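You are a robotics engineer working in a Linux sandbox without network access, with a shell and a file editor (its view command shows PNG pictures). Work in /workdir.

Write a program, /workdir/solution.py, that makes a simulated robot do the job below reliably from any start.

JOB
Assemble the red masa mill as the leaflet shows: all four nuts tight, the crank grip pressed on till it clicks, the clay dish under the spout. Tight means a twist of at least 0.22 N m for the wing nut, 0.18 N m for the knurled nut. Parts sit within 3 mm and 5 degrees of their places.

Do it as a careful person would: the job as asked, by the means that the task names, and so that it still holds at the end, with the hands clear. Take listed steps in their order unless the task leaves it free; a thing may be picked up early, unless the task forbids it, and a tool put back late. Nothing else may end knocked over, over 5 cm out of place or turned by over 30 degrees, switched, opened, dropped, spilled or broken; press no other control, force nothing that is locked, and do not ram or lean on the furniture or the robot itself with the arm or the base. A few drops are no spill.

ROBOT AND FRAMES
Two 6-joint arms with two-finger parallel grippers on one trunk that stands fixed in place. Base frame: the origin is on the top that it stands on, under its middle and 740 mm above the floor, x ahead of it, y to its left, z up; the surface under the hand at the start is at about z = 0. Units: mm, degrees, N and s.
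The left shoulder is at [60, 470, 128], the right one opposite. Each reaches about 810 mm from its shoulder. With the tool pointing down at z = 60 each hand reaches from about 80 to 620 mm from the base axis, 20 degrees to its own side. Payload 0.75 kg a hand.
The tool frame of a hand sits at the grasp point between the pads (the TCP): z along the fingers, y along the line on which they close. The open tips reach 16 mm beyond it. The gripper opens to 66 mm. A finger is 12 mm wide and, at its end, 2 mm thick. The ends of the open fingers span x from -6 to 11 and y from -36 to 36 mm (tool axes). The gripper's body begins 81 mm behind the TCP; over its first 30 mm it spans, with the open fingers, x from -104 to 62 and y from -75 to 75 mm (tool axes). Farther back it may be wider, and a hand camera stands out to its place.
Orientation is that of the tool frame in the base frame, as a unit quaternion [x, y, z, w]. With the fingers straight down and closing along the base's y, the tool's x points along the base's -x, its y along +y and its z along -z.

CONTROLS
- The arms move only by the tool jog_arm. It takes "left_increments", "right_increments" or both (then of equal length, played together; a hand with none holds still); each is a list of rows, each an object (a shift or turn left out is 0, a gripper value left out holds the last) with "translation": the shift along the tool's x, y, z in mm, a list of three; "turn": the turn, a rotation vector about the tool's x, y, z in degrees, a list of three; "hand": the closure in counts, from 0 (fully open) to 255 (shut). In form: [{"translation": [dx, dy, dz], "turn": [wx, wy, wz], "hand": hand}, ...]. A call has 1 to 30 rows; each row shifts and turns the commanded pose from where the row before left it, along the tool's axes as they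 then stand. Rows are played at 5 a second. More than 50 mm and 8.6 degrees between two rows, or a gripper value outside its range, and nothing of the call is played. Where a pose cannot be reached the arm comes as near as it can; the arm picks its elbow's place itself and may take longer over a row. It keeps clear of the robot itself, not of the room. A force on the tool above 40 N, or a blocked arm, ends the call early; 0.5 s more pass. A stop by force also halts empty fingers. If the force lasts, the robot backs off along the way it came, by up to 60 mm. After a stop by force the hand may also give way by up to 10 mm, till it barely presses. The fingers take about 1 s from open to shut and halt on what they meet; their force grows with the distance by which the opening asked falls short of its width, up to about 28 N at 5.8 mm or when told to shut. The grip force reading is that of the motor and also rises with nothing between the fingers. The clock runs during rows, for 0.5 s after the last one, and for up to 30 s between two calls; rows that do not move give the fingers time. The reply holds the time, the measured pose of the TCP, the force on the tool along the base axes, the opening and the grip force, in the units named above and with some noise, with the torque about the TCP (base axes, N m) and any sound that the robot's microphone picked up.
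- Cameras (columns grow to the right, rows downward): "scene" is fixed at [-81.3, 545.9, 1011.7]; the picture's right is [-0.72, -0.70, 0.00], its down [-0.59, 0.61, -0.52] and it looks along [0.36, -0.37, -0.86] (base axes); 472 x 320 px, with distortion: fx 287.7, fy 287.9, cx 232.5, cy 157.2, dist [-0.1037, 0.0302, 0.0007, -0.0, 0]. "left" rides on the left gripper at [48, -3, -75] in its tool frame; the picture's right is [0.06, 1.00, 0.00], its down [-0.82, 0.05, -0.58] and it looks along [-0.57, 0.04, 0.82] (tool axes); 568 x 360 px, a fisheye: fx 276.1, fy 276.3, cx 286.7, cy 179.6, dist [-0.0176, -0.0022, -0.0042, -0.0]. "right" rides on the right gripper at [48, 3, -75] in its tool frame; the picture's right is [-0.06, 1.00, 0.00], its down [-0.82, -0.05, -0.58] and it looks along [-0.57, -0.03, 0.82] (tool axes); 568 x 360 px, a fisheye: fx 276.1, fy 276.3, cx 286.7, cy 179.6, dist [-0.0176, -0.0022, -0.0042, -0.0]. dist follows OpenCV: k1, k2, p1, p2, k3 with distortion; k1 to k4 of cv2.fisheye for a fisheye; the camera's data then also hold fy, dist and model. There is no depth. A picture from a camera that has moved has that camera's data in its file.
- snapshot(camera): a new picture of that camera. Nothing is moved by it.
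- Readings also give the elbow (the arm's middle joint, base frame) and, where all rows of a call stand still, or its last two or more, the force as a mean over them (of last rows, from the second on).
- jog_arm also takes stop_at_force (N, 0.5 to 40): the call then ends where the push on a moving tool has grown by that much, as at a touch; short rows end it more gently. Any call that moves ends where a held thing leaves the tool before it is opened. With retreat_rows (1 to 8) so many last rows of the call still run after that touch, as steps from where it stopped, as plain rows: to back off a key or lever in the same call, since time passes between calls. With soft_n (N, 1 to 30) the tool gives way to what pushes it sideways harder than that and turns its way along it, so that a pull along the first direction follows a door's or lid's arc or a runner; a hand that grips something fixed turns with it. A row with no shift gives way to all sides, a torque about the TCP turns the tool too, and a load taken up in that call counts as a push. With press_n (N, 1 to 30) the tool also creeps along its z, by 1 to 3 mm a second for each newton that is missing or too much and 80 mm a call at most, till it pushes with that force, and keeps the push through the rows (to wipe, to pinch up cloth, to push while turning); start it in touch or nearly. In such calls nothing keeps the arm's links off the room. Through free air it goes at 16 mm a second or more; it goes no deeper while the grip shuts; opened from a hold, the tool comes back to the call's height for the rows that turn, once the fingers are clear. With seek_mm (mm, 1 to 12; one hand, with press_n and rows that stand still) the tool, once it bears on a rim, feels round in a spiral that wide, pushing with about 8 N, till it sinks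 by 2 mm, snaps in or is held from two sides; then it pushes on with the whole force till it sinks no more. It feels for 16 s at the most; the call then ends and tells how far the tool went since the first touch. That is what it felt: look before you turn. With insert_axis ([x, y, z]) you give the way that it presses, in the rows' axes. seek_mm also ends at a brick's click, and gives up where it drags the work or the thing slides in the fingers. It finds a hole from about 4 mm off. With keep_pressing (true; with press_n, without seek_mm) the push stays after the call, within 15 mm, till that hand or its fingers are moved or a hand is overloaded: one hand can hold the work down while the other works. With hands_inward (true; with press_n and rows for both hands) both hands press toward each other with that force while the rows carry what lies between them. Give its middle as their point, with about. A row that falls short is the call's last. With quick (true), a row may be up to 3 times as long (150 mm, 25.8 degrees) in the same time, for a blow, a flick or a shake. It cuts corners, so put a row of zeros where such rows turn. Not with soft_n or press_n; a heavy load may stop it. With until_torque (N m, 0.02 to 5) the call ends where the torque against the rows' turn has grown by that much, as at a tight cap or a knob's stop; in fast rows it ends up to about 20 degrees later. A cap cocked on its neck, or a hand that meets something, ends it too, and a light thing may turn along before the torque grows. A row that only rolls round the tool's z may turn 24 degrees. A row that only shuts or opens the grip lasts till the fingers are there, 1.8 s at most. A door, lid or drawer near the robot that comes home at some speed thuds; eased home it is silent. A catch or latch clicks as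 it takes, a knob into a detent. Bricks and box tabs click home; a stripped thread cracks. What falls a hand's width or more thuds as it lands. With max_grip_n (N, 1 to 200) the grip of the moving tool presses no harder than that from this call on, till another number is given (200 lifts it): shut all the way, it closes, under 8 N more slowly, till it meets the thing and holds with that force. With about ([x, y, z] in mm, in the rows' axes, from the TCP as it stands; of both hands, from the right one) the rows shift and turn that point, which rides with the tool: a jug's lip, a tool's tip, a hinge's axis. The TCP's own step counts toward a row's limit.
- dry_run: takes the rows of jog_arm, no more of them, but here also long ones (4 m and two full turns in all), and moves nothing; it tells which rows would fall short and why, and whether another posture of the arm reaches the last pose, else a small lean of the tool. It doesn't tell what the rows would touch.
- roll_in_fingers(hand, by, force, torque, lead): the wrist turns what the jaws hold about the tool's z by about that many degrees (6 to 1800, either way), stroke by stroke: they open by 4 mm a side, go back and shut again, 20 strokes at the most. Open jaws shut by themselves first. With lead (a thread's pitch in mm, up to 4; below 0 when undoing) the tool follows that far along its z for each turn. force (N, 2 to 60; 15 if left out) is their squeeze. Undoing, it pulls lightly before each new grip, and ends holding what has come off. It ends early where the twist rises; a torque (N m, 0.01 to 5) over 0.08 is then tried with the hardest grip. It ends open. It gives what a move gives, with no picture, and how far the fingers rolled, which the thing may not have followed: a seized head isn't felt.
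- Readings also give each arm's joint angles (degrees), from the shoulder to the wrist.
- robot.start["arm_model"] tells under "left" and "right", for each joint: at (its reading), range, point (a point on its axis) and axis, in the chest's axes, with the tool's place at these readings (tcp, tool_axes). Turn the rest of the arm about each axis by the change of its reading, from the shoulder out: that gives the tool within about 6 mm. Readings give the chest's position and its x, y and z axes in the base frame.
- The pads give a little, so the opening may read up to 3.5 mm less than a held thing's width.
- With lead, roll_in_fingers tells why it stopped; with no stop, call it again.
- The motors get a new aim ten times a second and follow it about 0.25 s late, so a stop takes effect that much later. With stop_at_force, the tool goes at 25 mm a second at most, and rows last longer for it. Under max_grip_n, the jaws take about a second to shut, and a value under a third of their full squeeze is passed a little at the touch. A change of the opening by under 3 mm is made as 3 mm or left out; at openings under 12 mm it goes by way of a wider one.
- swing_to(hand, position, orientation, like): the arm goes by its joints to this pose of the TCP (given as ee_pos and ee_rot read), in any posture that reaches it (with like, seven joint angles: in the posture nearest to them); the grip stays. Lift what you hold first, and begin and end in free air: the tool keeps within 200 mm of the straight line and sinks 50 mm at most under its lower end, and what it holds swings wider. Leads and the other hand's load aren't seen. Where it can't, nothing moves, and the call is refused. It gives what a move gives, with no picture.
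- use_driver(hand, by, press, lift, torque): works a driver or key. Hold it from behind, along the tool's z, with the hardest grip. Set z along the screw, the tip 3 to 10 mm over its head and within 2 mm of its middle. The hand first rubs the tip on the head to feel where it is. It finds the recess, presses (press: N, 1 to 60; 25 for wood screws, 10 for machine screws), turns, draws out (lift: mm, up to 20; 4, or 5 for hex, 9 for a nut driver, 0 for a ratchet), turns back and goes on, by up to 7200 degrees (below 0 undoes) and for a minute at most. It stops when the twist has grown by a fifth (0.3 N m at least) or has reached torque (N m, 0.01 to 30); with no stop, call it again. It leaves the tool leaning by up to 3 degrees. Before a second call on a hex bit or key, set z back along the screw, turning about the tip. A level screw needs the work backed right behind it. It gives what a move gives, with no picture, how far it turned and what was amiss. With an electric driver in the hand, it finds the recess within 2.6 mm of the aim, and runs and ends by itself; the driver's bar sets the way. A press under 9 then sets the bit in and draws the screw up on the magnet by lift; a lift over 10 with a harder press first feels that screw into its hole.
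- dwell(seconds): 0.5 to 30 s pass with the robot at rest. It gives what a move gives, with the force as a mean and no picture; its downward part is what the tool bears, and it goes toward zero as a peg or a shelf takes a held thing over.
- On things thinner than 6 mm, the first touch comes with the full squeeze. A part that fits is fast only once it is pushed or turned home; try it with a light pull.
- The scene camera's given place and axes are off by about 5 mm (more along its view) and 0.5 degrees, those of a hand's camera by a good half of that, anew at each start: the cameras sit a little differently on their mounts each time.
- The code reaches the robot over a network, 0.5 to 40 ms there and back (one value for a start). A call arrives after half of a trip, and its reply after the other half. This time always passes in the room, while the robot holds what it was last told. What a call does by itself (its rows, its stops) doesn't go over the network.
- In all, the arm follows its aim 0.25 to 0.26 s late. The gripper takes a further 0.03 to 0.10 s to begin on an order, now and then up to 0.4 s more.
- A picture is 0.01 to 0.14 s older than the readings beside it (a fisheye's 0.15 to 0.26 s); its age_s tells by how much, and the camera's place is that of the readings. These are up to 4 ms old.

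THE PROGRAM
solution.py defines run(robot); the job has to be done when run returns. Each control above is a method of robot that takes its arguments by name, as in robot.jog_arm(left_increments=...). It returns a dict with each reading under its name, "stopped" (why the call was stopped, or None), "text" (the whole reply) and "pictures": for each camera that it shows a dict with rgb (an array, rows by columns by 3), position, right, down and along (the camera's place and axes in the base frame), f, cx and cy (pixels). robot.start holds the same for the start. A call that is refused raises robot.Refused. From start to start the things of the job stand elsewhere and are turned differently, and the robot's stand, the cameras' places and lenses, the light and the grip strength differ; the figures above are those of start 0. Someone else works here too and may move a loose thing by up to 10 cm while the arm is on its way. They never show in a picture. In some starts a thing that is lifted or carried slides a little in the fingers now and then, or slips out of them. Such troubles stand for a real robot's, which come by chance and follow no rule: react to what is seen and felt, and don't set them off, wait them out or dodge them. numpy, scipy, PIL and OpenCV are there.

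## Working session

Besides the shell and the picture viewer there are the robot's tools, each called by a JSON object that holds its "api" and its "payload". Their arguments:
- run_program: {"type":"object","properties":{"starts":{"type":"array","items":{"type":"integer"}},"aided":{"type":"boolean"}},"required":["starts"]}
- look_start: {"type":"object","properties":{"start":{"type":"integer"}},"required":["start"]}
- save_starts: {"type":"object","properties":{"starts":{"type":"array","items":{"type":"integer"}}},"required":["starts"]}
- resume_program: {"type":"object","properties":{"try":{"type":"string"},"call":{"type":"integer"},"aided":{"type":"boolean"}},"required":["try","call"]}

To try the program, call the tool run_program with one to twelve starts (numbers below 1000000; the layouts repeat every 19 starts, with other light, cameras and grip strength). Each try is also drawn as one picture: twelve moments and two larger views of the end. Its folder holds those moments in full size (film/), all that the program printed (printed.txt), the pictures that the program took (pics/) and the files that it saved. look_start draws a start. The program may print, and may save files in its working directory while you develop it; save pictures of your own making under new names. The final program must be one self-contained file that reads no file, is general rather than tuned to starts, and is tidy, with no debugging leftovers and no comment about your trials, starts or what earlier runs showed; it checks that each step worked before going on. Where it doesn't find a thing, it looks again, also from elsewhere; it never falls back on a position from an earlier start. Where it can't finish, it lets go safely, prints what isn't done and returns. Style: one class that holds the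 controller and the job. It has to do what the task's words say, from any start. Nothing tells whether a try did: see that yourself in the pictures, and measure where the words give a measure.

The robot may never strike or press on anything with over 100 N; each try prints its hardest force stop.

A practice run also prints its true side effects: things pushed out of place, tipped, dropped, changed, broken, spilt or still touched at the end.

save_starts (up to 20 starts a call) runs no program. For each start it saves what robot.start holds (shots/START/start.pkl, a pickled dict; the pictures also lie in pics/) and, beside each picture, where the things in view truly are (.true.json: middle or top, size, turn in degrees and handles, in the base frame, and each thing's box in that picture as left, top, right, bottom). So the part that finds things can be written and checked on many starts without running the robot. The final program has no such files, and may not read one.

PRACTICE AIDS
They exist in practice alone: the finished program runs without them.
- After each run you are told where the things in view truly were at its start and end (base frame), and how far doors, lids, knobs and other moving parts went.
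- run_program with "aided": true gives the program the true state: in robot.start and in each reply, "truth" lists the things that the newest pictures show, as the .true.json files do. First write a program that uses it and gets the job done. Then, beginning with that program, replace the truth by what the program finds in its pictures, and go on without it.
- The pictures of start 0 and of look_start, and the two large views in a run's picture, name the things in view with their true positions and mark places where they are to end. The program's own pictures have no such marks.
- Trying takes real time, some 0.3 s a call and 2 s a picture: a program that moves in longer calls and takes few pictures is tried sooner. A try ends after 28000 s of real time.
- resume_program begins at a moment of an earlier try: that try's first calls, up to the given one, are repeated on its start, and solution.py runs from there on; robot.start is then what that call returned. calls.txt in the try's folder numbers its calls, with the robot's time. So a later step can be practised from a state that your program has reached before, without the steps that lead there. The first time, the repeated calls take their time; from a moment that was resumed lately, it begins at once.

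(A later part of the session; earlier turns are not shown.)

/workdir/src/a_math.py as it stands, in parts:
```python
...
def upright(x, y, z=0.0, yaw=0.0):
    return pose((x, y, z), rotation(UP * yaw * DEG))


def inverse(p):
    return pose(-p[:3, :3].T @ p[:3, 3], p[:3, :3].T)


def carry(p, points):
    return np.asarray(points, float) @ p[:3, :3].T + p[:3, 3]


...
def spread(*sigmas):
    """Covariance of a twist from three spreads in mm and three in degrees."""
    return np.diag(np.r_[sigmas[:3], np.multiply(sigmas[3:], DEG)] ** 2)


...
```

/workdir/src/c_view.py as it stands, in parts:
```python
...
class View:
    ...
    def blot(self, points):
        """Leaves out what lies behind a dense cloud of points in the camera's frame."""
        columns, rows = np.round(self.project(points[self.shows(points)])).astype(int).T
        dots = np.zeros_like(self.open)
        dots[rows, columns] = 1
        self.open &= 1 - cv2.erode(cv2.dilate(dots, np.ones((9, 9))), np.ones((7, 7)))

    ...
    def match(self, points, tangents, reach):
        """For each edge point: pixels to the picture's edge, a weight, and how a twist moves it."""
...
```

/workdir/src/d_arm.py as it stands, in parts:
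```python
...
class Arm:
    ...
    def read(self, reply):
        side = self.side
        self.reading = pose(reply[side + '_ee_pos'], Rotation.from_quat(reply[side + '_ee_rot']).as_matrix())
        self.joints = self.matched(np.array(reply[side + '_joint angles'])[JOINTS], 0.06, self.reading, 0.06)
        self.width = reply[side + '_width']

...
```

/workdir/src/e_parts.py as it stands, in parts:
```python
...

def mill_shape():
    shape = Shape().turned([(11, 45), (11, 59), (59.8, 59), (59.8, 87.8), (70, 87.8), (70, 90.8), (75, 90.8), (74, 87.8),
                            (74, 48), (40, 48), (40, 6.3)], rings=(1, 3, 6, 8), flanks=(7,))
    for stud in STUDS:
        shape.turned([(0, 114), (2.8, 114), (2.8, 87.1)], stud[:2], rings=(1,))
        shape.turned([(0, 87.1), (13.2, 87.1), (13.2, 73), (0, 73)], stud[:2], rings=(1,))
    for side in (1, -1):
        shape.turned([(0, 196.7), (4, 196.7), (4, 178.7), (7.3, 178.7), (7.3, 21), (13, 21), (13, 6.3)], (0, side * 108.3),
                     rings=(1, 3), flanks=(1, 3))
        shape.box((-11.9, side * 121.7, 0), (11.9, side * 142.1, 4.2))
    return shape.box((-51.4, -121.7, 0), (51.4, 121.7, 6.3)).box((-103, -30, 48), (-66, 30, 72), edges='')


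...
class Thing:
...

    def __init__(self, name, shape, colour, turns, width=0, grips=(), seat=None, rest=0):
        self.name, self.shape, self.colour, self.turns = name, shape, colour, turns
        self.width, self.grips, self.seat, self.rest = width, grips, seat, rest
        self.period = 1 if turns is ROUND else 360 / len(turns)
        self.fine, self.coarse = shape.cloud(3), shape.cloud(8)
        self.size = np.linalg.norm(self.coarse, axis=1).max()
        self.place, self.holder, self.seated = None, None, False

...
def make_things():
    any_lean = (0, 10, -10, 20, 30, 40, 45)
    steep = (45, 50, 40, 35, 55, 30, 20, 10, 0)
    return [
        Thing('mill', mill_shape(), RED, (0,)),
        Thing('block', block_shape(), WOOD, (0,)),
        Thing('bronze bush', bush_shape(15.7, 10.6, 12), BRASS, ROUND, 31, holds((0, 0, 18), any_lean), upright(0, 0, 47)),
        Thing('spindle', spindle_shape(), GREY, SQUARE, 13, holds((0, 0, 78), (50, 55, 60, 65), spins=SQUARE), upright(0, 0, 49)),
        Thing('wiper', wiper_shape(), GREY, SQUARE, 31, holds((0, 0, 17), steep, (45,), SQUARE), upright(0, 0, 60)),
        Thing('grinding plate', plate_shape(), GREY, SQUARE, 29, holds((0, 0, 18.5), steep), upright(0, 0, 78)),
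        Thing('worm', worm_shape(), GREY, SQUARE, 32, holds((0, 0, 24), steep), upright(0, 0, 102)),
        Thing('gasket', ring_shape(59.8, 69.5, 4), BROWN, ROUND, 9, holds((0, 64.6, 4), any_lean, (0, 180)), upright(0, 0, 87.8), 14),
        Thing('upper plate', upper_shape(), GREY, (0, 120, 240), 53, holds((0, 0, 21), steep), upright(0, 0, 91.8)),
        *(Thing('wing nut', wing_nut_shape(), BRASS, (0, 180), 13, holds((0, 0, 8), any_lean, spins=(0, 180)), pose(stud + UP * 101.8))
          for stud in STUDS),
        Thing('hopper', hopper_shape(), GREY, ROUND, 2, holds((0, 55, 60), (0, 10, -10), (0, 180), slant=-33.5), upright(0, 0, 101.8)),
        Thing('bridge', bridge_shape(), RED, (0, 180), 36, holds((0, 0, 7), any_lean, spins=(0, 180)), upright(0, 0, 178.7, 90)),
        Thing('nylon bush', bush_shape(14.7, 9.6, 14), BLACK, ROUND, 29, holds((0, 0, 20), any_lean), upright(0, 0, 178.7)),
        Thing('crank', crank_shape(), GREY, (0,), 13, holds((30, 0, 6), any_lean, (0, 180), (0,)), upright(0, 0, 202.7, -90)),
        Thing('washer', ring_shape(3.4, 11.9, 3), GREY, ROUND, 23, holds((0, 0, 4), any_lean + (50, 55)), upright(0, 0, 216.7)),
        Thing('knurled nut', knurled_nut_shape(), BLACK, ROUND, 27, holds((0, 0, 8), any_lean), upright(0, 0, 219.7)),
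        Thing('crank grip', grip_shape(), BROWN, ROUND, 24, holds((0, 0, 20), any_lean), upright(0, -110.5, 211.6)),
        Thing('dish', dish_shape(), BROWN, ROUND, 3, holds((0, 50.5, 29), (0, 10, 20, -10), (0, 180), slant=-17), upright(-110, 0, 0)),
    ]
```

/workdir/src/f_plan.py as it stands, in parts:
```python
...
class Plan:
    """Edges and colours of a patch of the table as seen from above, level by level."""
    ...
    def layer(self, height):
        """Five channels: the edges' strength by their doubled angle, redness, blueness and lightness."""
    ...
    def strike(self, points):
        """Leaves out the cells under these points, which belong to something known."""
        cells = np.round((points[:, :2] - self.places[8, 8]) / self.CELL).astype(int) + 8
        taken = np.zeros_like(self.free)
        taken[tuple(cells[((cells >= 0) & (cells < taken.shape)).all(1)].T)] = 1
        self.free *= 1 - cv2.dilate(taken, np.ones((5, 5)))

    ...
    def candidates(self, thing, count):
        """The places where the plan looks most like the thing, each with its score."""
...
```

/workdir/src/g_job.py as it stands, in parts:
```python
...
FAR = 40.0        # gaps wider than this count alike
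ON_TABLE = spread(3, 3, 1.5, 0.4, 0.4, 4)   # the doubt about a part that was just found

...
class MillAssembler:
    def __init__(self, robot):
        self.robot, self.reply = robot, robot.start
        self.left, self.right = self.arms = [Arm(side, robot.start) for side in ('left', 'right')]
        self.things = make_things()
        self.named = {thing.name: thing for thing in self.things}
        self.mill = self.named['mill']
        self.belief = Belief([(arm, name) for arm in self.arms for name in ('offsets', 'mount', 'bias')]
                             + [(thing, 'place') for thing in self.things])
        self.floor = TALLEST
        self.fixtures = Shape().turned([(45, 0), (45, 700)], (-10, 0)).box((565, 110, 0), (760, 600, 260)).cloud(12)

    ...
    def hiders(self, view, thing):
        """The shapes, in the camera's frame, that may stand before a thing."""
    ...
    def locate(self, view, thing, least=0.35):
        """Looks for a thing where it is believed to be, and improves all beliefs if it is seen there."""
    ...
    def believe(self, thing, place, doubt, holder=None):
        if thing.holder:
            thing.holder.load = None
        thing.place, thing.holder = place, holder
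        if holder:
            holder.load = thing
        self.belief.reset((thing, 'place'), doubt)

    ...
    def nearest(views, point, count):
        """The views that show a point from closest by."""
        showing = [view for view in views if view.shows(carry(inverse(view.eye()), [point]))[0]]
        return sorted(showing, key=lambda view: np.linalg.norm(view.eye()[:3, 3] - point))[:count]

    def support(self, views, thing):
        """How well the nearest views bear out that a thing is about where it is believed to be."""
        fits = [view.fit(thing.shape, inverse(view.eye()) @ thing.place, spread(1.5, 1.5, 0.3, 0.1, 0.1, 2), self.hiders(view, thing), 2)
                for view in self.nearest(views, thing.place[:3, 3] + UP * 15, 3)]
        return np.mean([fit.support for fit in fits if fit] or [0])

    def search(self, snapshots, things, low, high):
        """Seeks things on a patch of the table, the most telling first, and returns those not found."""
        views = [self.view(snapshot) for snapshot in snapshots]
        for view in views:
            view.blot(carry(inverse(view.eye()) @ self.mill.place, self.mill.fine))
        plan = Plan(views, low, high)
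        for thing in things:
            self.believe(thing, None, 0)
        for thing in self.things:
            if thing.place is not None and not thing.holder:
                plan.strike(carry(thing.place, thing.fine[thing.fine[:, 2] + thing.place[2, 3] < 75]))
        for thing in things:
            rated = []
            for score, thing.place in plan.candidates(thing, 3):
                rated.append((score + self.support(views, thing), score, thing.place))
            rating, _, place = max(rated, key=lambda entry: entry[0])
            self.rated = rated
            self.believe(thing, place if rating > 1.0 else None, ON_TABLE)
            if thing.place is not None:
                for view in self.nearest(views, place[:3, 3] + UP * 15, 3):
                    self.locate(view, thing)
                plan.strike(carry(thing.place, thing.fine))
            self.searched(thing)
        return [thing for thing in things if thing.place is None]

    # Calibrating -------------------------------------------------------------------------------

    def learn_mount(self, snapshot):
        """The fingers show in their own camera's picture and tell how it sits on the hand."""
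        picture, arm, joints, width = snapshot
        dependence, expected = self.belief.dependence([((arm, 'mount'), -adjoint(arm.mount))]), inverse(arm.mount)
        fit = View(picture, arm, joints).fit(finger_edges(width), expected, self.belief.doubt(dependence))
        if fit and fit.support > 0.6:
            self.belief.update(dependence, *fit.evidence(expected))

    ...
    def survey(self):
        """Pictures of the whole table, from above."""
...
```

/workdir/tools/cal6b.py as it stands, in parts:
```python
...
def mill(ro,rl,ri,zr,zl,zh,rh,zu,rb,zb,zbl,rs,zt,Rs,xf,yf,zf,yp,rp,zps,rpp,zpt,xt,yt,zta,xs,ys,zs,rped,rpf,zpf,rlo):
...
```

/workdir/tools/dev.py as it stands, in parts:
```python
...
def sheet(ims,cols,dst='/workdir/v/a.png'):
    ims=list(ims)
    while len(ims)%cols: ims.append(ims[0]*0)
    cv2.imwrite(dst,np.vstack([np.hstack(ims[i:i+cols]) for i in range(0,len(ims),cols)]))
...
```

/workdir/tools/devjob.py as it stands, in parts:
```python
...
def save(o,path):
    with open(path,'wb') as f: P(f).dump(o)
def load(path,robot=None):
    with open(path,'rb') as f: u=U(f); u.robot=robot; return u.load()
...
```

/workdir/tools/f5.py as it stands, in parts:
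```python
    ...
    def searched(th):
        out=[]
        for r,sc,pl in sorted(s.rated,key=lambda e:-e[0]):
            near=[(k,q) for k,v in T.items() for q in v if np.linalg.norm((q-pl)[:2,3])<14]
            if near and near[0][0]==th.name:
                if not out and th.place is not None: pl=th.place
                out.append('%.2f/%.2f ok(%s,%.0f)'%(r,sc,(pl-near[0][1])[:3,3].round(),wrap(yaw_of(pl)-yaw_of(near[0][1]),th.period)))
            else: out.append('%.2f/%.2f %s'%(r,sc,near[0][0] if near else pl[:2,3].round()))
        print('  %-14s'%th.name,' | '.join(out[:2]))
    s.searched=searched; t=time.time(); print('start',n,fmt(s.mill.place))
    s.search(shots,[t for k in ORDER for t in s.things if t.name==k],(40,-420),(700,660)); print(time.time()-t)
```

{"api": "run_program", "payload": {"starts": [9,10,11,12,13,14,15,16,17,18,0], "aided": true}}

```text
start 9: the program ran to its end; ended at 83 s after 43 calls; force stops 0; side effects: none; picture: runs/011_start9/film.png
truly, at the start (base frame, mm): bronze bush middle [325.0, -48.0, 11.0], turned -116.0 degrees; mill spindle middle [146.0, -232.0, 98.0], turned -56.0 degrees; masa wiper middle [207.0, 171.0, 9.0], turned -23.0 degrees; grinding plate middle [224.0, 310.0, 12.0], turned -86.0 degrees; corn hopper middle [435.0, 585.0, 35.0], turned -74.0 degrees; feed worm middle [280.0, -135.0, 17.0], turned -99.0 degrees; ring gasket middle [245.0, 497.0, 16.0], turned -116.0 degrees; upper plate middle [452.0, 352.0, 15.0], turned -90.0 degrees; bearing bridge middle [593.0, -217.0, 7.0], turned -111.0 degrees; nylon bush middle [340.0, -122.0, 12.0], turned -75.0 degrees; mill crank middle [490.0, -149.0, 15.0], turned -94.0 degrees; crank washer middle [118.0, -190.0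, 39.0], turned -56.0 degrees; clay dish middle [290.0, -309.0, 19.0], turned -93.0 degrees; wing nut middle [230.0, 36.0, 10.0], turned -23.0 degrees; wing nut middle [131.0, 35.0, 10.0], turned 25.0 degrees; wing nut middle [239.0, -186.0, 10.0], turned 24.0 degrees
truly, at the end (base frame, mm): bronze bush middle [325.0, -48.0, 11.0], turned -116.0 degrees; mill spindle middle [146.0, -232.0, 98.0], turned -56.0 degrees; masa wiper middle [207.0, 171.0, 9.0], turned -23.0 degrees; grinding plate middle [224.0, 310.0, 12.0], turned -86.0 degrees; corn hopper middle [435.0, 585.0, 35.0], turned -74.0 degrees; feed worm middle [280.0, -135.0, 17.0], turned -99.0 degrees; ring gasket middle [245.0, 497.0, 16.0], turned -116.0 degrees; upper plate middle [452.0, 352.0, 15.0], turned -90.0 degrees; bearing bridge middle [593.0, -217.0, 7.0], turned -111.0 degrees; nylon bush middle [340.0, -122.0, 12.0], turned -75.0 degrees; mill crank middle [490.0, -149.0, 15.0], turned -94.0 degrees; crank washer middle [118.0, -190.0, 39.0], turned -56.0 degrees; clay dish middle [290.0, -309.0, 19.0], turned -93.0 degrees; wing nut middle [230.0, 36.0, 10.0], turned -23.0 degrees; wing nut middle [131.0, 35.0, 10.0], turned 25.0 degrees; wing nut middle [239.0, -186.0, 10.0], turned 24.0 degrees
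[43 82s] mill [398.2  88.3   0. ] yaw -0.6 tilt 0.0 (array([ 1.8,  0.7, -0.3, -3.3, -2.1,  1.8]), array([-1.5,  0.6, -2.5])) (array([-0.4,  0.3, -0.5, -0.1,  1.1, -5. ]), array([ 3.1, -3.8, -3.4]))
[43 82s] checkpoint ready call 43 cpu 13 real 120

start 10: the program ran to its end; ended at 87 s after 45 calls; force stops 0; side effects: none; picture: runs/011_start10/film.png
truly, at the start (base frame, mm): bronze bush middle [292.0, -44.0, 11.0], turned -78.0 degrees; mill spindle middle [220.0, -318.0, 98.0], turned -101.0 degrees; masa wiper middle [197.0, 163.0, 9.0], turned -65.0 degrees; grinding plate middle [230.0, 331.0, 12.0], turned -102.0 degrees; corn hopper middle [445.0, 579.0, 35.0], turned -74.0 degrees; feed worm middle [296.0, -121.0, 17.0], turned -98.0 degrees; ring gasket middle [263.0, 499.0, 16.0], turned -86.0 degrees; upper plate middle [452.0, 352.0, 15.0], turned -90.0 degrees; bearing bridge middle [529.0, -84.0, 7.0], turned -71.0 degrees; nylon bush middle [290.0, -200.0, 12.0], turned -88.0 degrees; mill crank middle [423.0, -149.0, 15.0], turned -93.0 degrees; crank washer middle [229.0, -269.0, 39.0], turned -101.0 degrees; clay dish middle [369.0, -309.0, 19.0], turned -105.0 degrees; wing nut middle [195.0, -17.0, 10.0], turned -22.0 degrees; wing nut middle [229.0, 48.0, 10.0], turned -43.0 degrees; wing nut middle [238.0, -154.0, 10.0], turned 46.0 degrees
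truly, at the end (base frame, mm): bronze bush middle [292.0, -44.0, 11.0], turned -78.0 degrees; mill spindle middle [220.0, -318.0, 98.0], turned -101.0 degrees; masa wiper middle [197.0, 163.0, 9.0], turned -65.0 degrees; grinding plate middle [230.0, 331.0, 12.0], turned -102.0 degrees; corn hopper middle [445.0, 579.0, 35.0], turned -74.0 degrees; feed worm middle [296.0, -121.0, 17.0], turned -98.0 degrees; ring gasket middle [263.0, 499.0, 16.0], turned -86.0 degrees; upper plate middle [452.0, 352.0, 15.0], turned -90.0 degrees; bearing bridge middle [529.0, -84.0, 7.0], turned -71.0 degrees; nylon bush middle [290.0, -200.0, 12.0], turned -88.0 degrees; mill crank middle [423.0, -149.0, 15.0], turned -93.0 degrees; crank washer middle [229.0, -269.0, 39.0], turned -101.0 degrees; clay dish middle [369.0, -309.0, 19.0], turned -105.0 degrees; wing nut middle [195.0, -17.0, 10.0], turned -22.0 degrees; wing nut middle [229.0, 48.0, 10.0], turned -43.0 degrees; wing nut middle [238.0, -154.0, 10.0], turned 46.0 degrees
[45 87s] mill [403.5  91.3  -0. ] yaw 0.2 tilt 0.0 (array([ 0.5,  0.3, -0.1, -1.6, -2.3, -0.7]), array([-0.9, -1.7,  0.7])) (array([ 1.1,  0.4, -0.6, -2.8, -2.8, -3.5]), array([2.1, 0.4, 0.7]))
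[45 87s] checkpoint ready call 45 cpu 15 real 129

start 11: the program ran to its end; ended at 84 s after 44 calls; force stops 0; side effects: none; picture: runs/011_start11/film.png
truly, at the start (base frame, mm): bronze bush middle [324.0, -49.0, 11.0], turned -120.0 degrees; mill spindle middle [153.0, -261.0, 98.0], turned -71.0 degrees; masa wiper middle [187.0, 143.0, 9.0], turned -75.0 degrees; grinding plate middle [274.0, 327.0, 12.0], turned -76.0 degrees; corn hopper middle [448.0, 536.0, 35.0], turned -97.0 degrees; feed worm middle [289.0, -127.0, 17.0], turned -117.0 degrees; ring gasket middle [264.0, 503.0, 16.0], turned -89.0 degrees; upper plate middle [452.0, 352.0, 15.0], turned -90.0 degrees; bearing bridge middle [578.0, -126.0, 7.0], turned -74.0 degrees; nylon bush middle [206.0, -92.0, 12.0], turned -63.0 degrees; mill crank middle [473.0, -90.0, 15.0], turned -106.0 degrees; crank washer middle [137.0, -214.0, 39.0], turned -71.0 degrees; clay dish middle [322.0, -325.0, 19.0], turned -109.0 degrees; wing nut middle [266.0, -40.0, 10.0], turned -25.0 degrees; wing nut middle [227.0, 31.0, 10.0], turned 4.0 degrees; wing nut middle [243.0, -190.0, 10.0], turned 12.0 degrees
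truly, at the end (base frame, mm): bronze bush middle [324.0, -49.0, 11.0], turned -120.0 degrees; mill spindle middle [153.0, -261.0, 98.0], turned -71.0 degrees; masa wiper middle [187.0, 143.0, 9.0], turned -75.0 degrees; grinding plate middle [274.0, 327.0, 12.0], turned -76.0 degrees; corn hopper middle [448.0, 536.0, 35.0], turned -97.0 degrees; feed worm middle [289.0, -127.0, 17.0], turned -117.0 degrees; ring gasket middle [264.0, 503.0, 16.0], turned -89.0 degrees; upper plate middle [452.0, 352.0, 15.0], turned -90.0 degrees; bearing bridge middle [578.0, -126.0, 7.0], turned -74.0 degrees; nylon bush middle [206.0, -92.0, 12.0], turned -63.0 degrees; mill crank middle [473.0, -90.0, 15.0], turned -106.0 degrees; crank washer middle [137.0, -214.0, 39.0], turned -71.0 degrees; clay dish middle [322.0, -325.0, 19.0], turned -109.0 degrees; wing nut middle [266.0, -40.0, 10.0], turned -25.0 degrees; wing nut middle [227.0, 31.0, 10.0], turned 4.0 degrees; wing nut middle [243.0, -190.0, 10.0], turned 12.0 degrees
[44 84s] mill [394.4  89.1   0. ] yaw -0.5 tilt 0.0 (array([ 1.9,  0.6, -0.4, -4.1, -0.5, -3.6]), array([ 1.2, -2.5, -0.9])) (array([ 0.9,  0.5, -0.3, -3.9,  1.8,  0.5]), array([ 0.3, -1.9, -4.9]))
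[44 84s] checkpoint ready call 44 cpu 14 real 123

start 12: the program ran to its end; ended at 82 s after 43 calls; force stops 0; side effects: none; picture: runs/011_start12/film.png
truly, at the start (base frame, mm): bronze bush middle [303.0, -48.0, 11.0], turned -70.0 degrees; mill spindle middle [134.0, -230.0, 98.0], turned -76.0 degrees; masa wiper middle [288.0, 165.0, 9.0], turned -20.0 degrees; grinding plate middle [213.0, 318.0, 12.0], turned -103.0 degrees; corn hopper middle [450.0, 555.0, 35.0], turned -97.0 degrees; feed worm middle [357.0, -198.0, 17.0], turned -67.0 degrees; ring gasket middle [246.0, 504.0, 16.0], turned -67.0 degrees; upper plate middle [449.0, 368.0, 15.0], turned -92.0 degrees; bearing bridge middle [623.0, -120.0, 7.0], turned -64.0 degrees; nylon bush middle [224.0, -209.0, 12.0], turned -72.0 degrees; mill crank middle [444.0, -120.0, 15.0], turned -125.0 degrees; crank washer middle [122.0, -181.0, 39.0], turned -76.0 degrees; clay dish middle [282.0, -309.0, 19.0], turned -97.0 degrees; wing nut middle [279.0, -118.0, 10.0], turned -31.0 degrees; wing nut middle [166.0, 53.0, 10.0], turned 14.0 degrees; wing nut middle [167.0, -77.0, 10.0], turned 40.0 degrees
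truly, at the end (base frame, mm): bronze bush middle [303.0, -48.0, 11.0], turned -70.0 degrees; mill spindle middle [134.0, -230.0, 98.0], turned -76.0 degrees; masa wiper middle [288.0, 165.0, 9.0], turned -20.0 degrees; grinding plate middle [213.0, 318.0, 12.0], turned -103.0 degrees; corn hopper middle [450.0, 555.0, 35.0], turned -97.0 degrees; feed worm middle [357.0, -198.0, 17.0], turned -67.0 degrees; ring gasket middle [246.0, 504.0, 16.0], turned -67.0 degrees; upper plate middle [449.0, 368.0, 15.0], turned -92.0 degrees; bearing bridge middle [623.0, -120.0, 7.0], turned -64.0 degrees; nylon bush middle [224.0, -209.0, 12.0], turned -72.0 degrees; mill crank middle [444.0, -120.0, 15.0], turned -125.0 degrees; crank washer middle [122.0, -181.0, 39.0], turned -76.0 degrees; clay dish middle [282.0, -309.0, 19.0], turned -97.0 degrees; wing nut middle [279.0, -118.0, 10.0], turned -31.0 degrees; wing nut middle [166.0, 53.0, 10.0], turned 14.0 degrees; wing nut middle [167.0, -77.0, 10.0], turned 40.0 degrees
[43 82s] mill [390.2  88.5   0. ] yaw 0.0 tilt 0.0 (array([-0.6, -0.1,  0.2,  2.2,  0.7, -0.5]), array([-1.2, -0.2, -5.4])) (array([ 1.5,  0.3, -0. , -4.3,  1.2,  1. ]), array([ 0.8, -0.3,  2. ]))
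[43 82s] checkpoint ready call 43 cpu 14 real 124

start 13: the program ran to its end; ended at 87 s after 44 calls; force stops 0; side effects: none; picture: runs/011_start13/film.png
truly, at the start (base frame, mm): bronze bush middle [308.0, -51.0, 11.0], turned -95.0 degrees; mill spindle middle [275.0, -332.0, 98.0], turned -99.0 degrees; masa wiper middle [279.0, 124.0, 9.0], turned -38.0 degrees; grinding plate middle [219.0, 329.0, 12.0], turned -104.0 degrees; corn hopper middle [466.0, 563.0, 35.0], turned -93.0 degrees; feed worm middle [301.0, -136.0, 17.0], turned -51.0 degrees; ring gasket middle [248.0, 499.0, 16.0], turned -71.0 degrees; upper plate middle [446.0, 357.0, 15.0], turned -89.0 degrees; bearing bridge middle [573.0, -85.0, 7.0], turned -65.0 degrees; nylon bush middle [204.0, -206.0, 12.0], turned -86.0 degrees; mill crank middle [425.0, -138.0, 15.0], turned -106.0 degrees; crank washer middle [283.0, -283.0, 39.0], turned -99.0 degrees; clay dish middle [402.0, -338.0, 19.0], turned -101.0 degrees; wing nut middle [156.0, 79.0, 10.0], turned 12.0 degrees; wing nut middle [193.0, -24.0, 10.0], turned 1.0 degrees; wing nut middle [204.0, -88.0, 10.0], turned 16.0 degrees
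truly, at the end (base frame, mm): bronze bush middle [308.0, -51.0, 11.0], turned -95.0 degrees; mill spindle middle [275.0, -332.0, 98.0], turned -99.0 degrees; masa wiper middle [279.0, 124.0, 9.0], turned -38.0 degrees; grinding plate middle [219.0, 329.0, 12.0], turned -104.0 degrees; corn hopper middle [466.0, 563.0, 35.0], turned -93.0 degrees; feed worm middle [301.0, -136.0, 17.0], turned -51.0 degrees; ring gasket middle [248.0, 499.0, 16.0], turned -71.0 degrees; upper plate middle [446.0, 357.0, 15.0], turned -89.0 degrees; bearing bridge middle [573.0, -85.0, 7.0], turned -65.0 degrees; nylon bush middle [204.0, -206.0, 12.0], turned -86.0 degrees; mill crank middle [425.0, -138.0, 15.0], turned -106.0 degrees; crank washer middle [283.0, -283.0, 39.0], turned -99.0 degrees; clay dish middle [402.0, -338.0, 19.0], turned -101.0 degrees; wing nut middle [156.0, 79.0, 10.0], turned 12.0 degrees; wing nut middle [193.0, -24.0, 10.0], turned 1.0 degrees; wing nut middle [204.0, -88.0, 10.0], turned 16.0 degrees
[44 87s] mill [394.3  92.4  -0. ] yaw 0.3 tilt 0.0 (array([ 0. ,  0.2,  0.2, -0.9,  0.1,  3. ]), array([ 0.8, -2.1,  8.6])) (array([ 0.4,  0. ,  0.1, -0. , -0.7,  0.3]), array([-1. , -1.7, -0.3]))
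[44 87s] checkpoint ready call 44 cpu 14 real 124

start 14: the program ran to its end; ended at 82 s after 43 calls; force stops 0; side effects: none; picture: runs/011_start14/film.png
truly, at the start (base frame, mm): bronze bush middle [309.0, -49.0, 11.0], turned -80.0 degrees; mill spindle middle [158.0, -283.0, 98.0], turned -123.0 degrees; masa wiper middle [237.0, 141.0, 9.0], turned -48.0 degrees; grinding plate middle [256.0, 327.0, 12.0], turned -78.0 degrees; corn hopper middle [440.0, 547.0, 35.0], turned -93.0 degrees; feed worm middle [288.0, -122.0, 17.0], turned -92.0 degrees; ring gasket middle [249.0, 507.0, 16.0], turned -91.0 degrees; upper plate middle [452.0, 352.0, 15.0], turned -90.0 degrees; bearing bridge middle [502.0, -215.0, 7.0], turned -84.0 degrees; nylon bush middle [369.0, -231.0, 12.0], turned -106.0 degrees; mill crank middle [421.0, -156.0, 15.0], turned -92.0 degrees; crank washer middle [185.0, -241.0, 39.0], turned -123.0 degrees; clay dish middle [303.0, -331.0, 19.0], turned -98.0 degrees; wing nut middle [166.0, 28.0, 10.0], turned -31.0 degrees; wing nut middle [194.0, -64.0, 10.0], turned 9.0 degrees; wing nut middle [213.0, -172.0, 10.0], turned 31.0 degrees
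truly, at the end (base frame, mm): bronze bush middle [309.0, -49.0, 11.0], turned -80.0 degrees; mill spindle middle [158.0, -283.0, 98.0], turned -123.0 degrees; masa wiper middle [237.0, 141.0, 9.0], turned -48.0 degrees; grinding plate middle [256.0, 327.0, 12.0], turned -78.0 degrees; corn hopper middle [440.0, 547.0, 35.0], turned -93.0 degrees; feed worm middle [288.0, -122.0, 17.0], turned -92.0 degrees; ring gasket middle [249.0, 507.0, 16.0], turned -91.0 degrees; upper plate middle [452.0, 352.0, 15.0], turned -90.0 degrees; bearing bridge middle [502.0, -215.0, 7.0], turned -84.0 degrees; nylon bush middle [369.0, -231.0, 12.0], turned -106.0 degrees; mill crank middle [421.0, -156.0, 15.0], turned -92.0 degrees; crank washer middle [185.0, -241.0, 39.0], turned -123.0 degrees; clay dish middle [303.0, -331.0, 19.0], turned -98.0 degrees; wing nut middle [166.0, 28.0, 10.0], turned -31.0 degrees; wing nut middle [194.0, -64.0, 10.0], turned 9.0 degrees; wing nut middle [213.0, -172.0, 10.0], turned 31.0 degrees
[43 82s] mill [396.6  90.1  -0. ] yaw 0.0 tilt 0.0 (array([ 0.4,  0.2, -0.2, -0.8, -0.6, -5.4]), array([-0. ,  0.9, -2.8])) (array([ 0.7,  0.1, -0.4, -2. , -0.3, -0.1]), array([ 0.6, -1.6, -4.4]))
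[43 82s] checkpoint ready call 43 cpu 14 real 124

start 15: the program ran to its end; ended at 82 s after 43 calls; force stops 0; side effects: none; picture: runs/011_start15/film.png
truly, at the start (base frame, mm): bronze bush middle [302.0, -47.0, 11.0], turned -94.0 degrees; mill spindle middle [146.0, -285.0, 98.0], turned -108.0 degrees; masa wiper middle [262.0, 131.0, 9.0], turned -42.0 degrees; grinding plate middle [260.0, 313.0, 12.0], turned -84.0 degrees; corn hopper middle [442.0, 556.0, 35.0], turned -106.0 degrees; feed worm middle [302.0, -121.0, 17.0], turned -79.0 degrees; ring gasket middle [247.0, 478.0, 16.0], turned -104.0 degrees; upper plate middle [448.0, 337.0, 15.0], turned -92.0 degrees; bearing bridge middle [498.0, -251.0, 7.0], turned -96.0 degrees; nylon bush middle [221.0, -92.0, 12.0], turned -119.0 degrees; mill crank middle [425.0, -172.0, 15.0], turned -96.0 degrees; crank washer middle [161.0, -237.0, 39.0], turned -108.0 degrees; clay dish middle [392.0, -329.0, 19.0], turned -86.0 degrees; wing nut middle [196.0, 11.0, 10.0], turned -36.0 degrees; wing nut middle [161.0, -57.0, 10.0], turned 17.0 degrees; wing nut middle [233.0, -45.0, 10.0], turned -11.0 degrees
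truly, at the end (base frame, mm): bronze bush middle [302.0, -47.0, 11.0], turned -94.0 degrees; mill spindle middle [146.0, -285.0, 98.0], turned -108.0 degrees; masa wiper middle [262.0, 131.0, 9.0], turned -42.0 degrees; grinding plate middle [260.0, 313.0, 12.0], turned -84.0 degrees; corn hopper middle [442.0, 556.0, 35.0], turned -106.0 degrees; feed worm middle [302.0, -121.0, 17.0], turned -79.0 degrees; ring gasket middle [247.0, 478.0, 16.0], turned -104.0 degrees; upper plate middle [448.0, 337.0, 15.0], turned -92.0 degrees; bearing bridge middle [498.0, -251.0, 7.0], turned -96.0 degrees; nylon bush middle [221.0, -92.0, 12.0], turned -119.0 degrees; mill crank middle [425.0, -172.0, 15.0], turned -96.0 degrees; crank washer middle [161.0, -237.0, 39.0], turned -108.0 degrees; clay dish middle [392.0, -329.0, 19.0], turned -86.0 degrees; wing nut middle [196.0, 11.0, 10.0], turned -36.0 degrees; wing nut middle [161.0, -57.0, 10.0], turned 17.0 degrees; wing nut middle [233.0, -45.0, 10.0], turned -11.0 degrees
[43 82s] mill [400.7  87.9   0. ] yaw -0.6 tilt 0.0 (array([ 0.8, -0.1,  0.1, -1.1, -2.7,  3.1]), array([-2.9, -0.2, -1.6])) (array([-0.8,  0.2, -0.4,  0.5,  0.9, -2.3]), array([-0.6,  3.7,  2.8]))
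[43 82s] checkpoint ready call 43 cpu 15 real 120

start 16: the program ran to its end; ended at 88 s after 45 calls; force stops 0; side effects: none; picture: runs/011_start16/film.png
truly, at the start (base frame, mm): bronze bush middle [215.0, 37.0, 11.0], turned -87.0 degrees; mill spindle middle [180.0, -281.0, 98.0], turned -106.0 degrees; masa wiper middle [267.0, 148.0, 9.0], turned -37.0 degrees; grinding plate middle [288.0, 317.0, 12.0], turned -99.0 degrees; corn hopper middle [461.0, 548.0, 35.0], turned -92.0 degrees; feed worm middle [276.0, -126.0, 17.0], turned -87.0 degrees; ring gasket middle [256.0, 509.0, 16.0], turned -102.0 degrees; upper plate middle [452.0, 352.0, 15.0], turned -90.0 degrees; bearing bridge middle [496.0, -124.0, 7.0], turned -87.0 degrees; nylon bush middle [350.0, -215.0, 12.0], turned -98.0 degrees; mill crank middle [416.0, -145.0, 15.0], turned -85.0 degrees; crank washer middle [194.0, -232.0, 39.0], turned -106.0 degrees; clay dish middle [332.0, -334.0, 19.0], turned -126.0 degrees; wing nut middle [199.0, -42.0, 10.0], turned -18.0 degrees; wing nut middle [131.0, 42.0, 10.0], turned 16.0 degrees; wing nut middle [156.0, -85.0, 10.0], turned 18.0 degrees
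truly, at the end (base frame, mm): bronze bush middle [215.0, 37.0, 11.0], turned -87.0 degrees; mill spindle middle [180.0, -281.0, 98.0], turned -106.0 degrees; masa wiper middle [267.0, 148.0, 9.0], turned -37.0 degrees; grinding plate middle [288.0, 317.0, 12.0], turned -99.0 degrees; corn hopper middle [461.0, 548.0, 35.0], turned -92.0 degrees; feed worm middle [276.0, -126.0, 17.0], turned -87.0 degrees; ring gasket middle [256.0, 509.0, 16.0], turned -102.0 degrees; upper plate middle [452.0, 352.0, 15.0], turned -90.0 degrees; bearing bridge middle [496.0, -124.0, 7.0], turned -87.0 degrees; nylon bush middle [350.0, -215.0, 12.0], turned -98.0 degrees; mill crank middle [416.0, -145.0, 15.0], turned -85.0 degrees; crank washer middle [194.0, -232.0, 39.0], turned -106.0 degrees; clay dish middle [332.0, -334.0, 19.0], turned -126.0 degrees; wing nut middle [199.0, -42.0, 10.0], turned -18.0 degrees; wing nut middle [131.0, 42.0, 10.0], turned 16.0 degrees; wing nut middle [156.0, -85.0, 10.0], turned 18.0 degrees
[45 88s] mill [387.2  92.9  -0. ] yaw 0.5 tilt 0.0 (array([-0.7,  0.1,  0.2,  0.2,  2.9,  1.9]), array([-0.4,  3.3,  2.5])) (array([ 1.1,  0. ,  0.4, -1.7,  0.5, -3.8]), array([-2.9, -0.9, -0.9]))
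[45 88s] checkpoint ready call 45 cpu 14 real 125

start 17: the program ran to its end; ended at 87 s after 45 calls; force stops 0; side effects: none; picture: runs/011_start17/film.png
truly, at the start (base frame, mm): bronze bush middle [290.0, -53.0, 11.0], turned -82.0 degrees; mill spindle middle [212.0, -279.0, 98.0], turned -116.0 degrees; masa wiper middle [258.0, 132.0, 9.0], turned -51.0 degrees; grinding plate middle [250.0, 320.0, 12.0], turned -109.0 degrees; corn hopper middle [437.0, 550.0, 35.0], turned -74.0 degrees; feed worm middle [277.0, -122.0, 17.0], turned -84.0 degrees; ring gasket middle [257.0, 478.0, 16.0], turned -88.0 degrees; upper plate middle [446.0, 360.0, 15.0], turned -89.0 degrees; bearing bridge middle [504.0, -246.0, 7.0], turned -103.0 degrees; nylon bush middle [192.0, -146.0, 12.0], turned -121.0 degrees; mill crank middle [415.0, -139.0, 15.0], turned -94.0 degrees; crank washer middle [234.0, -234.0, 39.0], turned -116.0 degrees; clay dish middle [361.0, -341.0, 19.0], turned -84.0 degrees; wing nut middle [171.0, 1.0, 10.0], turned -38.0 degrees; wing nut middle [225.0, -93.0, 10.0], turned -40.0 degrees; wing nut middle [118.0, -112.0, 10.0], turned 30.0 degrees
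truly, at the end (base frame, mm): bronze bush middle [290.0, -53.0, 11.0], turned -82.0 degrees; mill spindle middle [212.0, -279.0, 98.0], turned -116.0 degrees; masa wiper middle [258.0, 132.0, 9.0], turned -51.0 degrees; grinding plate middle [250.0, 320.0, 12.0], turned -109.0 degrees; corn hopper middle [437.0, 550.0, 35.0], turned -74.0 degrees; feed worm middle [277.0, -122.0, 17.0], turned -84.0 degrees; ring gasket middle [257.0, 478.0, 16.0], turned -88.0 degrees; upper plate middle [446.0, 360.0, 15.0], turned -89.0 degrees; bearing bridge middle [504.0, -246.0, 7.0], turned -103.0 degrees; nylon bush middle [192.0, -146.0, 12.0], turned -121.0 degrees; mill crank middle [415.0, -139.0, 15.0], turned -94.0 degrees; crank washer middle [234.0, -234.0, 39.0], turned -116.0 degrees; clay dish middle [361.0, -341.0, 19.0], turned -84.0 degrees; wing nut middle [171.0, 1.0, 10.0], turned -38.0 degrees; wing nut middle [225.0, -93.0, 10.0], turned -40.0 degrees; wing nut middle [118.0, -112.0, 10.0], turned 30.0 degrees
[45 87s] mill [393.   90.9  -0. ] yaw 0.1 tilt 0.0 (array([-0.3, -0.3,  0.5,  0.6, -0.2,  7.1]), array([ 0.4, -3.3,  0.4])) (array([ 0.1, -0.1,  0.2,  0.2,  0.2, -5.1]), array([0.5, 0.5, 1.3]))
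[45 87s] checkpoint ready call 45 cpu 15 real 129

start 18: the program ran to its end; ended at 83 s after 43 calls; force stops 0; side effects: none; picture: runs/011_start18/film.png
truly, at the start (base frame, mm): bronze bush middle [340.0, -48.0, 11.0], turned -89.0 degrees; mill spindle middle [130.0, -199.0, 98.0], turned -109.0 degrees; masa wiper middle [213.0, 135.0, 9.0], turned -64.0 degrees; grinding plate middle [247.0, 320.0, 12.0], turned -76.0 degrees; corn hopper middle [447.0, 578.0, 35.0], turned -106.0 degrees; feed worm middle [167.0, -12.0, 17.0], turned -66.0 degrees; ring gasket middle [248.0, 512.0, 16.0], turned -79.0 degrees; upper plate middle [452.0, 352.0, 15.0], turned -90.0 degrees; bearing bridge middle [545.0, -223.0, 7.0], turned -65.0 degrees; nylon bush middle [247.0, -222.0, 12.0], turned -88.0 degrees; mill crank middle [501.0, -22.0, 15.0], turned -60.0 degrees; crank washer middle [146.0, -151.0, 39.0], turned -109.0 degrees; clay dish middle [328.0, -333.0, 19.0], turned -76.0 degrees; wing nut middle [281.0, -57.0, 10.0], turned -1.0 degrees; wing nut middle [202.0, -80.0, 10.0], turned -15.0 degrees; wing nut middle [363.0, -106.0, 10.0], turned 20.0 degrees
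truly, at the end (base frame, mm): bronze bush middle [340.0, -48.0, 11.0], turned -89.0 degrees; mill spindle middle [130.0, -199.0, 98.0], turned -109.0 degrees; masa wiper middle [213.0, 135.0, 9.0], turned -64.0 degrees; grinding plate middle [247.0, 320.0, 12.0], turned -76.0 degrees; corn hopper middle [447.0, 578.0, 35.0], turned -106.0 degrees; feed worm middle [167.0, -12.0, 17.0], turned -66.0 degrees; ring gasket middle [248.0, 512.0, 16.0], turned -79.0 degrees; upper plate middle [452.0, 352.0, 15.0], turned -90.0 degrees; bearing bridge middle [545.0, -223.0, 7.0], turned -65.0 degrees; nylon bush middle [247.0, -222.0, 12.0], turned -88.0 degrees; mill crank middle [501.0, -22.0, 15.0], turned -60.0 degrees; crank washer middle [146.0, -151.0, 39.0], turned -109.0 degrees; clay dish middle [328.0, -333.0, 19.0], turned -76.0 degrees; wing nut middle [281.0, -57.0, 10.0], turned -1.0 degrees; wing nut middle [202.0, -80.0, 10.0], turned -15.0 degrees; wing nut middle [363.0, -106.0, 10.0], turned 20.0 degrees
[43 83s] mill [394.2  90.8   0. ] yaw 0.0 tilt 0.0 (array([ 0.2, -0. , -0. , -0.7,  0.3, -0.2]), array([-0.7, -1.5, -2.1])) (array([-0.1, -0.2,  0.2,  0.6, -0. , -0.9]), array([ 3.5, -0.6,  4.2]))
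[43 83s] checkpoint ready call 43 cpu 14 real 123

start 0: the program ran to its end; ended at 82 s after 43 calls; force stops 0; side effects: none; picture: runs/011_start0/film.png
truly, at the start (base frame, mm): bronze bush middle [363.0, -46.0, 11.0], turned -81.0 degrees; mill spindle middle [154.0, -258.0, 98.0], turned -68.0 degrees; masa wiper middle [254.0, 137.0, 9.0], turned -43.0 degrees; grinding plate middle [271.0, 311.0, 12.0], turned -93.0 degrees; corn hopper middle [427.0, 535.0, 35.0], turned -90.0 degrees; feed worm middle [292.0, -143.0, 17.0], turned -89.0 degrees; ring gasket middle [257.0, 480.0, 16.0], turned -107.0 degrees; upper plate middle [451.0, 351.0, 15.0], turned -90.0 degrees; bearing bridge middle [521.0, -194.0, 7.0], turned -88.0 degrees; nylon bush middle [342.0, -146.0, 12.0], turned -78.0 degrees; mill crank middle [421.0, -164.0, 15.0], turned -86.0 degrees; crank washer middle [135.0, -212.0, 39.0], turned -68.0 degrees; clay dish middle [340.0, -328.0, 19.0], turned -102.0 degrees; wing nut middle [246.0, -22.0, 10.0], turned 20.0 degrees; wing nut middle [177.0, 5.0, 10.0], turned -16.0 degrees; wing nut middle [203.0, -124.0, 10.0], turned 19.0 degrees
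truly, at the end (base frame, mm): bronze bush middle [363.0, -46.0, 11.0], turned -81.0 degrees; mill spindle middle [154.0, -258.0, 98.0], turned -68.0 degrees; masa wiper middle [254.0, 137.0, 9.0], turned -43.0 degrees; grinding plate middle [271.0, 311.0, 12.0], turned -93.0 degrees; corn hopper middle [427.0, 535.0, 35.0], turned -90.0 degrees; feed worm middle [292.0, -143.0, 17.0], turned -89.0 degrees; ring gasket middle [257.0, 480.0, 16.0], turned -107.0 degrees; upper plate middle [451.0, 351.0, 15.0], turned -90.0 degrees; bearing bridge middle [521.0, -194.0, 7.0], turned -88.0 degrees; nylon bush middle [342.0, -146.0, 12.0], turned -78.0 degrees; mill crank middle [421.0, -164.0, 15.0], turned -86.0 degrees; crank washer middle [135.0, -212.0, 39.0], turned -68.0 degrees; clay dish middle [340.0, -328.0, 19.0], turned -102.0 degrees; wing nut middle [246.0, -22.0, 10.0], turned 20.0 degrees; wing nut middle [177.0, 5.0, 10.0], turned -16.0 degrees; wing nut middle [203.0, -124.0, 10.0], turned 19.0 degrees
[43 82s] mill [394.4  94.3   0. ] yaw 0.6 tilt 0.0 (array([-0.3,  0.3, -0.3, -1.1,  1.7, -3.7]), array([-0.4,  1.9, -1.1])) (array([-0. , -0.3,  0.4,  1.7, -1.5,  4.4]), array([ 2.1, -2.6,  2.5]))
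[43 82s] checkpoint ready call 43 cpu 13 real 114
```

```bash
cd /workdir && python - <<'E'
p='src/g_job.py'; s=open(p).read()
a=s.index("    def support(self, views"); b=s.index("    # Calibrating ---")
s=s[:a]+'''    def support(self, views, thing):
        """How well the nearest views bear out that a thing is about where it is believed to be."""
        doubt = spread(1.5, 1.5, 0.3, 0.1, 0.1, 2)
        fits = [view.fit(thing.shape, inverse(view.eye()) @ thing.place, doubt, self.hiders(view, thing), 2)
                for view in self.nearest(views, thing.place[:3, 3] + UP * 15, 3)]
        return np.mean([fit.support for fit in fits if fit] or [0])

    def put(self, thing, place):
        """Takes a thing to stand here, with whatever still rides on it, and returns them all."""
        self.believe(thing, place, ON_TABLE)
        riders = [rider for rider in self.things if rider.stand and rider.stand[0] == thing.name]
        for rider in riders:
            self.believe(rider, None if place is None else place @ rider.stand[1], ON_TABLE)
        return [thing] + riders

    def search(self, snapshots, things, low, high):
        """Seeks things on a patch of the table, the most telling first, and returns those not found."""
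        views = [self.view(snapshot) for snapshot in snapshots]
        for view in views:
            view.blot(carry(inverse(view.eye()) @ self.mill.place, self.mill.fine))
        plan = Plan(views, low, high)
        plan.free[(plan.places > LEAFLET[0][:2]).all(2)] = 0
        for thing in things:
            self.put(thing, None)
        for thing in self.things:
            if thing.place is not None and not thing.holder and not thing.seated:
                plan.strike(carry(thing.place, thing.fine))
        for thing in sorted(things, key=lambda thing: TELLING.index(thing.name)):
            rated = [(score + np.mean([self.support(views, each) for each in self.put(thing, place)]), place)
                     for score, place in plan.candidates(thing, 3)]
            rating, place = max(rated, key=lambda entry: entry[0])
            self.rated = rated
            for each in self.put(thing, place if rating > 1.15 else None):
                if each.place is not None:
                    for view in self.nearest(views, place[:3, 3] + UP * 15, 3):
                        self.locate(view, each)
                    plan.strike(carry(each.place, each.fine))
            self.searched(thing)
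        return [thing for thing in things if thing.place is None]

'''+s[b:]
s=s.replace("ON_TABLE = spread","LEAFLET = (560, 110, 0), (760, 640, 260)     # the corner of the table that the leaflet stands in\nON_TABLE = spread")
s=s.replace(".box((565, 110, 0), (760, 600, 260))",".box(*LEAFLET)")
open(p,'w').write(s)
p='src/e_parts.py'; s=open(p).read()
s=s.replace("seat=None, rest=0):","seat=None, rest=0, stand=None):").replace("self.seat, self.rest = width, grips, seat, rest","self.seat, self.rest, self.stand = width, grips, seat, rest, stand")
s=s.replace("upright(0, 0, 49)),","upright(0, 0, 49),\n              stand=('block', upright(0, 0, 7))),").replace("upright(0, 0, 216.7)),","upright(0, 0, 216.7),\n              stand=('block', upright(-48.5, 0, 37))),")
s=s.replace('''

def mill_shape''','''TELLING = ('dish', 'gasket', 'bridge', 'bronze bush', 'nylon bush', 'block', 'upper plate', 'hopper', 'wiper', 'grinding plate',
           'crank', 'crank grip', 'knurled nut', 'worm', 'wing nut')


def mill_shape''',1)
open(p,'w').write(s)
p='tools/f5.py'; s=open(p).read()
s=s.replace("for r,sc,pl in sorted","for r,pl in sorted").replace("'%.2f/%.2f ok(%s,%.0f)'%(r,sc,","'%.2f ok(%s,%.0f)'%(r,").replace("'%.2f/%.2f %s'%(r,sc,","'%.2f %s'%(r,")
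s=s.replace("print(time.time()-t)","print(time.time()-t); del s.searched; save(s,f'/workdir/v/found{n}.pkl')")
open(p,'w').write(s)
E
(python -u tools/f5.py 0 1 2 3 4 5 6 7 8 9 > v/o1.txt 2>&1 & python -u tools/f5.py 10 11 12 13 14 15 16 17 18 > v/o2.txt 2>&1; wait); python - <<'E'
import re
for f in ('/workdir/v/o1.txt','/workdir/v/o2.txt'):
    for l in open(f):
        l=l.rstrip()
        if l.startswith('start'): print('\n'+l[:8],end=' ')
        elif 'crank grip' in l or 'knurled' in l: print(' '.join(l.split('|')[0].split()[1:]),'/',l.split('|')[1].split()[0],end='; ')
        elif l.startswith('  '):
            a=l[17:].split('|'); r=[float(x.split()[0]) for x in a]
            if 'ok' not in a[0] or r[0]<1.35 or (r[0]-r[1]<0.15 and 'wing' not in l): print('\n   !!',l,end=' ')
        elif not re.match(r'[\d.]+$',l): print(l)
E
```

```text
start 0  grip 1.36 [297. -86.] / 0.82; nut 1.38 [297. -16.] / 1.02; 
   !!   wing nut       1.30 ok([-0.  1.  0.],0) | 0.79 [255. 497.] 
start 1  grip 1.61 [ 383. -112.] / 0.67; nut 1.57 [284. 23.] / 0.98; 
   !!   worm           1.33 ok([-6. -1.  0.],6) | 1.03 [144. 475.] 
start 2  
   !!   crank          1.63 ok([ 0.  5. -3.],1) | 1.54 [ 476. -178.] grip 1.71 [359. -94.] / 0.94; nut 1.40 [320. -2.] / 1.07; 
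   !!   wing nut       1.19 ok([ 1.  1. -2.],-1) | 0.70 [233. 508.] 
start 3  grip 1.53 [285. 17.] / 0.95; nut 1.50 [317. -53.] / 1.18; 
start 4  
   !!   grinding plate 1.32 ok([-3.  4. -0.],-14) | 0.60 [522. 610.] grip 1.60 [302. 5.] / 0.99; nut 1.51 [225. 76.] / 1.14; 
   !!   wing nut       1.21 ok([-2.  0.  0.],1) | 1.16 ok([-1. -0.  0.],-3) 
   !!   wing nut       1.16 ok([-1. -1.  0.],-0) | 0.63 [221. 544.] 
start 5  grip 1.87 [468. -4.] / 0.87; nut 1.59 [285. -22.] / 1.20; 
start 6  grip 1.59 [351. -94.] / 0.68; nut 1.53 [315. -44.] / 1.00; 
start 7  grip 1.45 [461. -14.] / 0.64; nut 1.53 [297. 28.] / 0.97; 
start 8  grip 1.73 [ 380. -131.] / 0.92; nut 1.39 [344. -49.] / 1.18; 
start 9  grip 1.86 [ 432. -118.] / 0.76; nut 1.49 [312. 20.] / 1.14; 
start 10 
   !!   grinding plate 1.21 ok([ 7.  2. -1.],-4) | 0.36 [497. 637.] grip 1.64 [ 374. -109.] / 1.06; nut 1.51 [308. 22.] / 1.26; 
   !!   wing nut       1.28 ok([ 9. -1. -2.],-1) | 0.56 [267. 524.] 
start 11 grip 1.56 [ 366. -113.] / 0.75; nut 1.40 [314. 25.] / 1.04; 
start 12 grip 1.56 [456. 11.] / 0.66; nut 1.64 [266. 34.] / 1.07; 
start 13 
   !!   wiper          1.36 grinding plate | 1.14 [231. 322.] 
   !!   grinding plate 1.34 ok([-3.  1.  1.],-30) | 0.88 [225. 349.] 
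   !!   crank          0.95 [539. 497.] | 0.93 [555. 484.] grip 1.91 [ 360. -118.] / 0.95; nut 1.29 crank / 1.17; 
start 14 
   !!   grinding plate 1.32 ok([ 2.  0. -0.],23) | 0.82 [267. 347.] grip 1.63 [ 363. -116.] / 1.01; nut 1.54 [302. 14.] / 0.99; 
start 15 grip 1.67 [474. 4.] / 1.01; nut 1.64 [293. 1.] / 1.22; 
   !!   wing nut       1.31 ok([ 6.  0. -2.],-0) | 0.64 [261. 502.] 
start 16 grip 1.67 [287. -76.] / 1.15; nut 1.58 [270. 28.] / 1.20; 
start 17 grip 1.77 [ 347. -127.] / 0.70; nut 1.40 [288. 23.] / 1.24; 
start 18 grip 1.79 [ 416. -100.] / 0.70; nut 1.53 [287. -5.] / 0.94; 
```

```bash
cd /workdir && grep -A18 "start 13" v/o2.txt; cat > tools/f6.py <<'E'
exec(open('/workdir/tools/devjob.py').read())
import glob
ims=[]
for n in map(int,sys.argv[1:]):
    s,shots,truth=load(sorted(glob.glob(f'/workdir/runs/*_start{n}/survey.pkl'))[-1])
    views=[s.view(sn) for sn in shots]
    for view in views: view.blot(carry(inverse(view.eye()) @ s.mill.place, s.mill.fine))
    p=Plan(views,(40,-420),(700,660)); L=np.dstack(p.layer(15))
    e=np.linalg.norm(L[...,:2],axis=2)
    a=np.dstack([e*255]*3); c=np.dstack([L[...,3],0*e,L[...,2]]); c=110*np.exp(c+L[...,4:5])
    ims+=[np.clip(x,0,255).astype(np.uint8)[::-1,::-1] for x in (a,c)]
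sheet(ims,2)
E
python tools/f6.py 13
```

```text
start 13 [394.3  92.4  -0. ] yaw 0.3 tilt 0.0
  dish           1.96 ok([-0.  2.  1.],-0) | 1.12 gasket
  gasket         1.83 ok([-3.  2. -1.],-0) | 0.81 [249. 482.]
  bridge         2.06 ok([ 0.  2. -1.],1) | 1.34 [ 584. -109.]
  bronze bush    2.13 ok([ 0.  2. -2.],0) | 1.06 wing nut
  nylon bush     1.74 ok([1. 1. 0.],-0) | 1.08 worm
  block          1.55 ok([2. 3. 1.],1) | 1.19 washer
  upper plate    1.87 ok([-3.  3. -2.],2) | 0.91 [477. 578.]
  hopper         1.66 ok([-3.  3. -2.],-0) | 0.84 [474. 586.]
  wiper          1.36 grinding plate | 1.14 [231. 322.]
  grinding plate 1.34 ok([-3.  1.  1.],-30) | 0.88 [225. 349.]
  crank          0.95 [539. 497.] | 0.93 [555. 484.]
  crank grip     1.91 [ 360. -118.] | 0.95 [500.  -7.]
  knurled nut    1.29 crank | 1.17 [323.   8.]
  worm           1.48 ok([ 0.  2. -1.],2) | 0.89 [40.  8.]
  wing nut       1.90 ok([-1.  1. -2.],-0) | 1.70 ok([ 1. -1.  0.],-5)
  wing nut       1.70 ok([-1.  1. -1.],-1) | 1.69 ok([0. 0. 0.],-5)
  wing nut       1.69 ok([ 1.  1. -0.],-1) | 0.90 [243. 472.]
18.02355194091797
```

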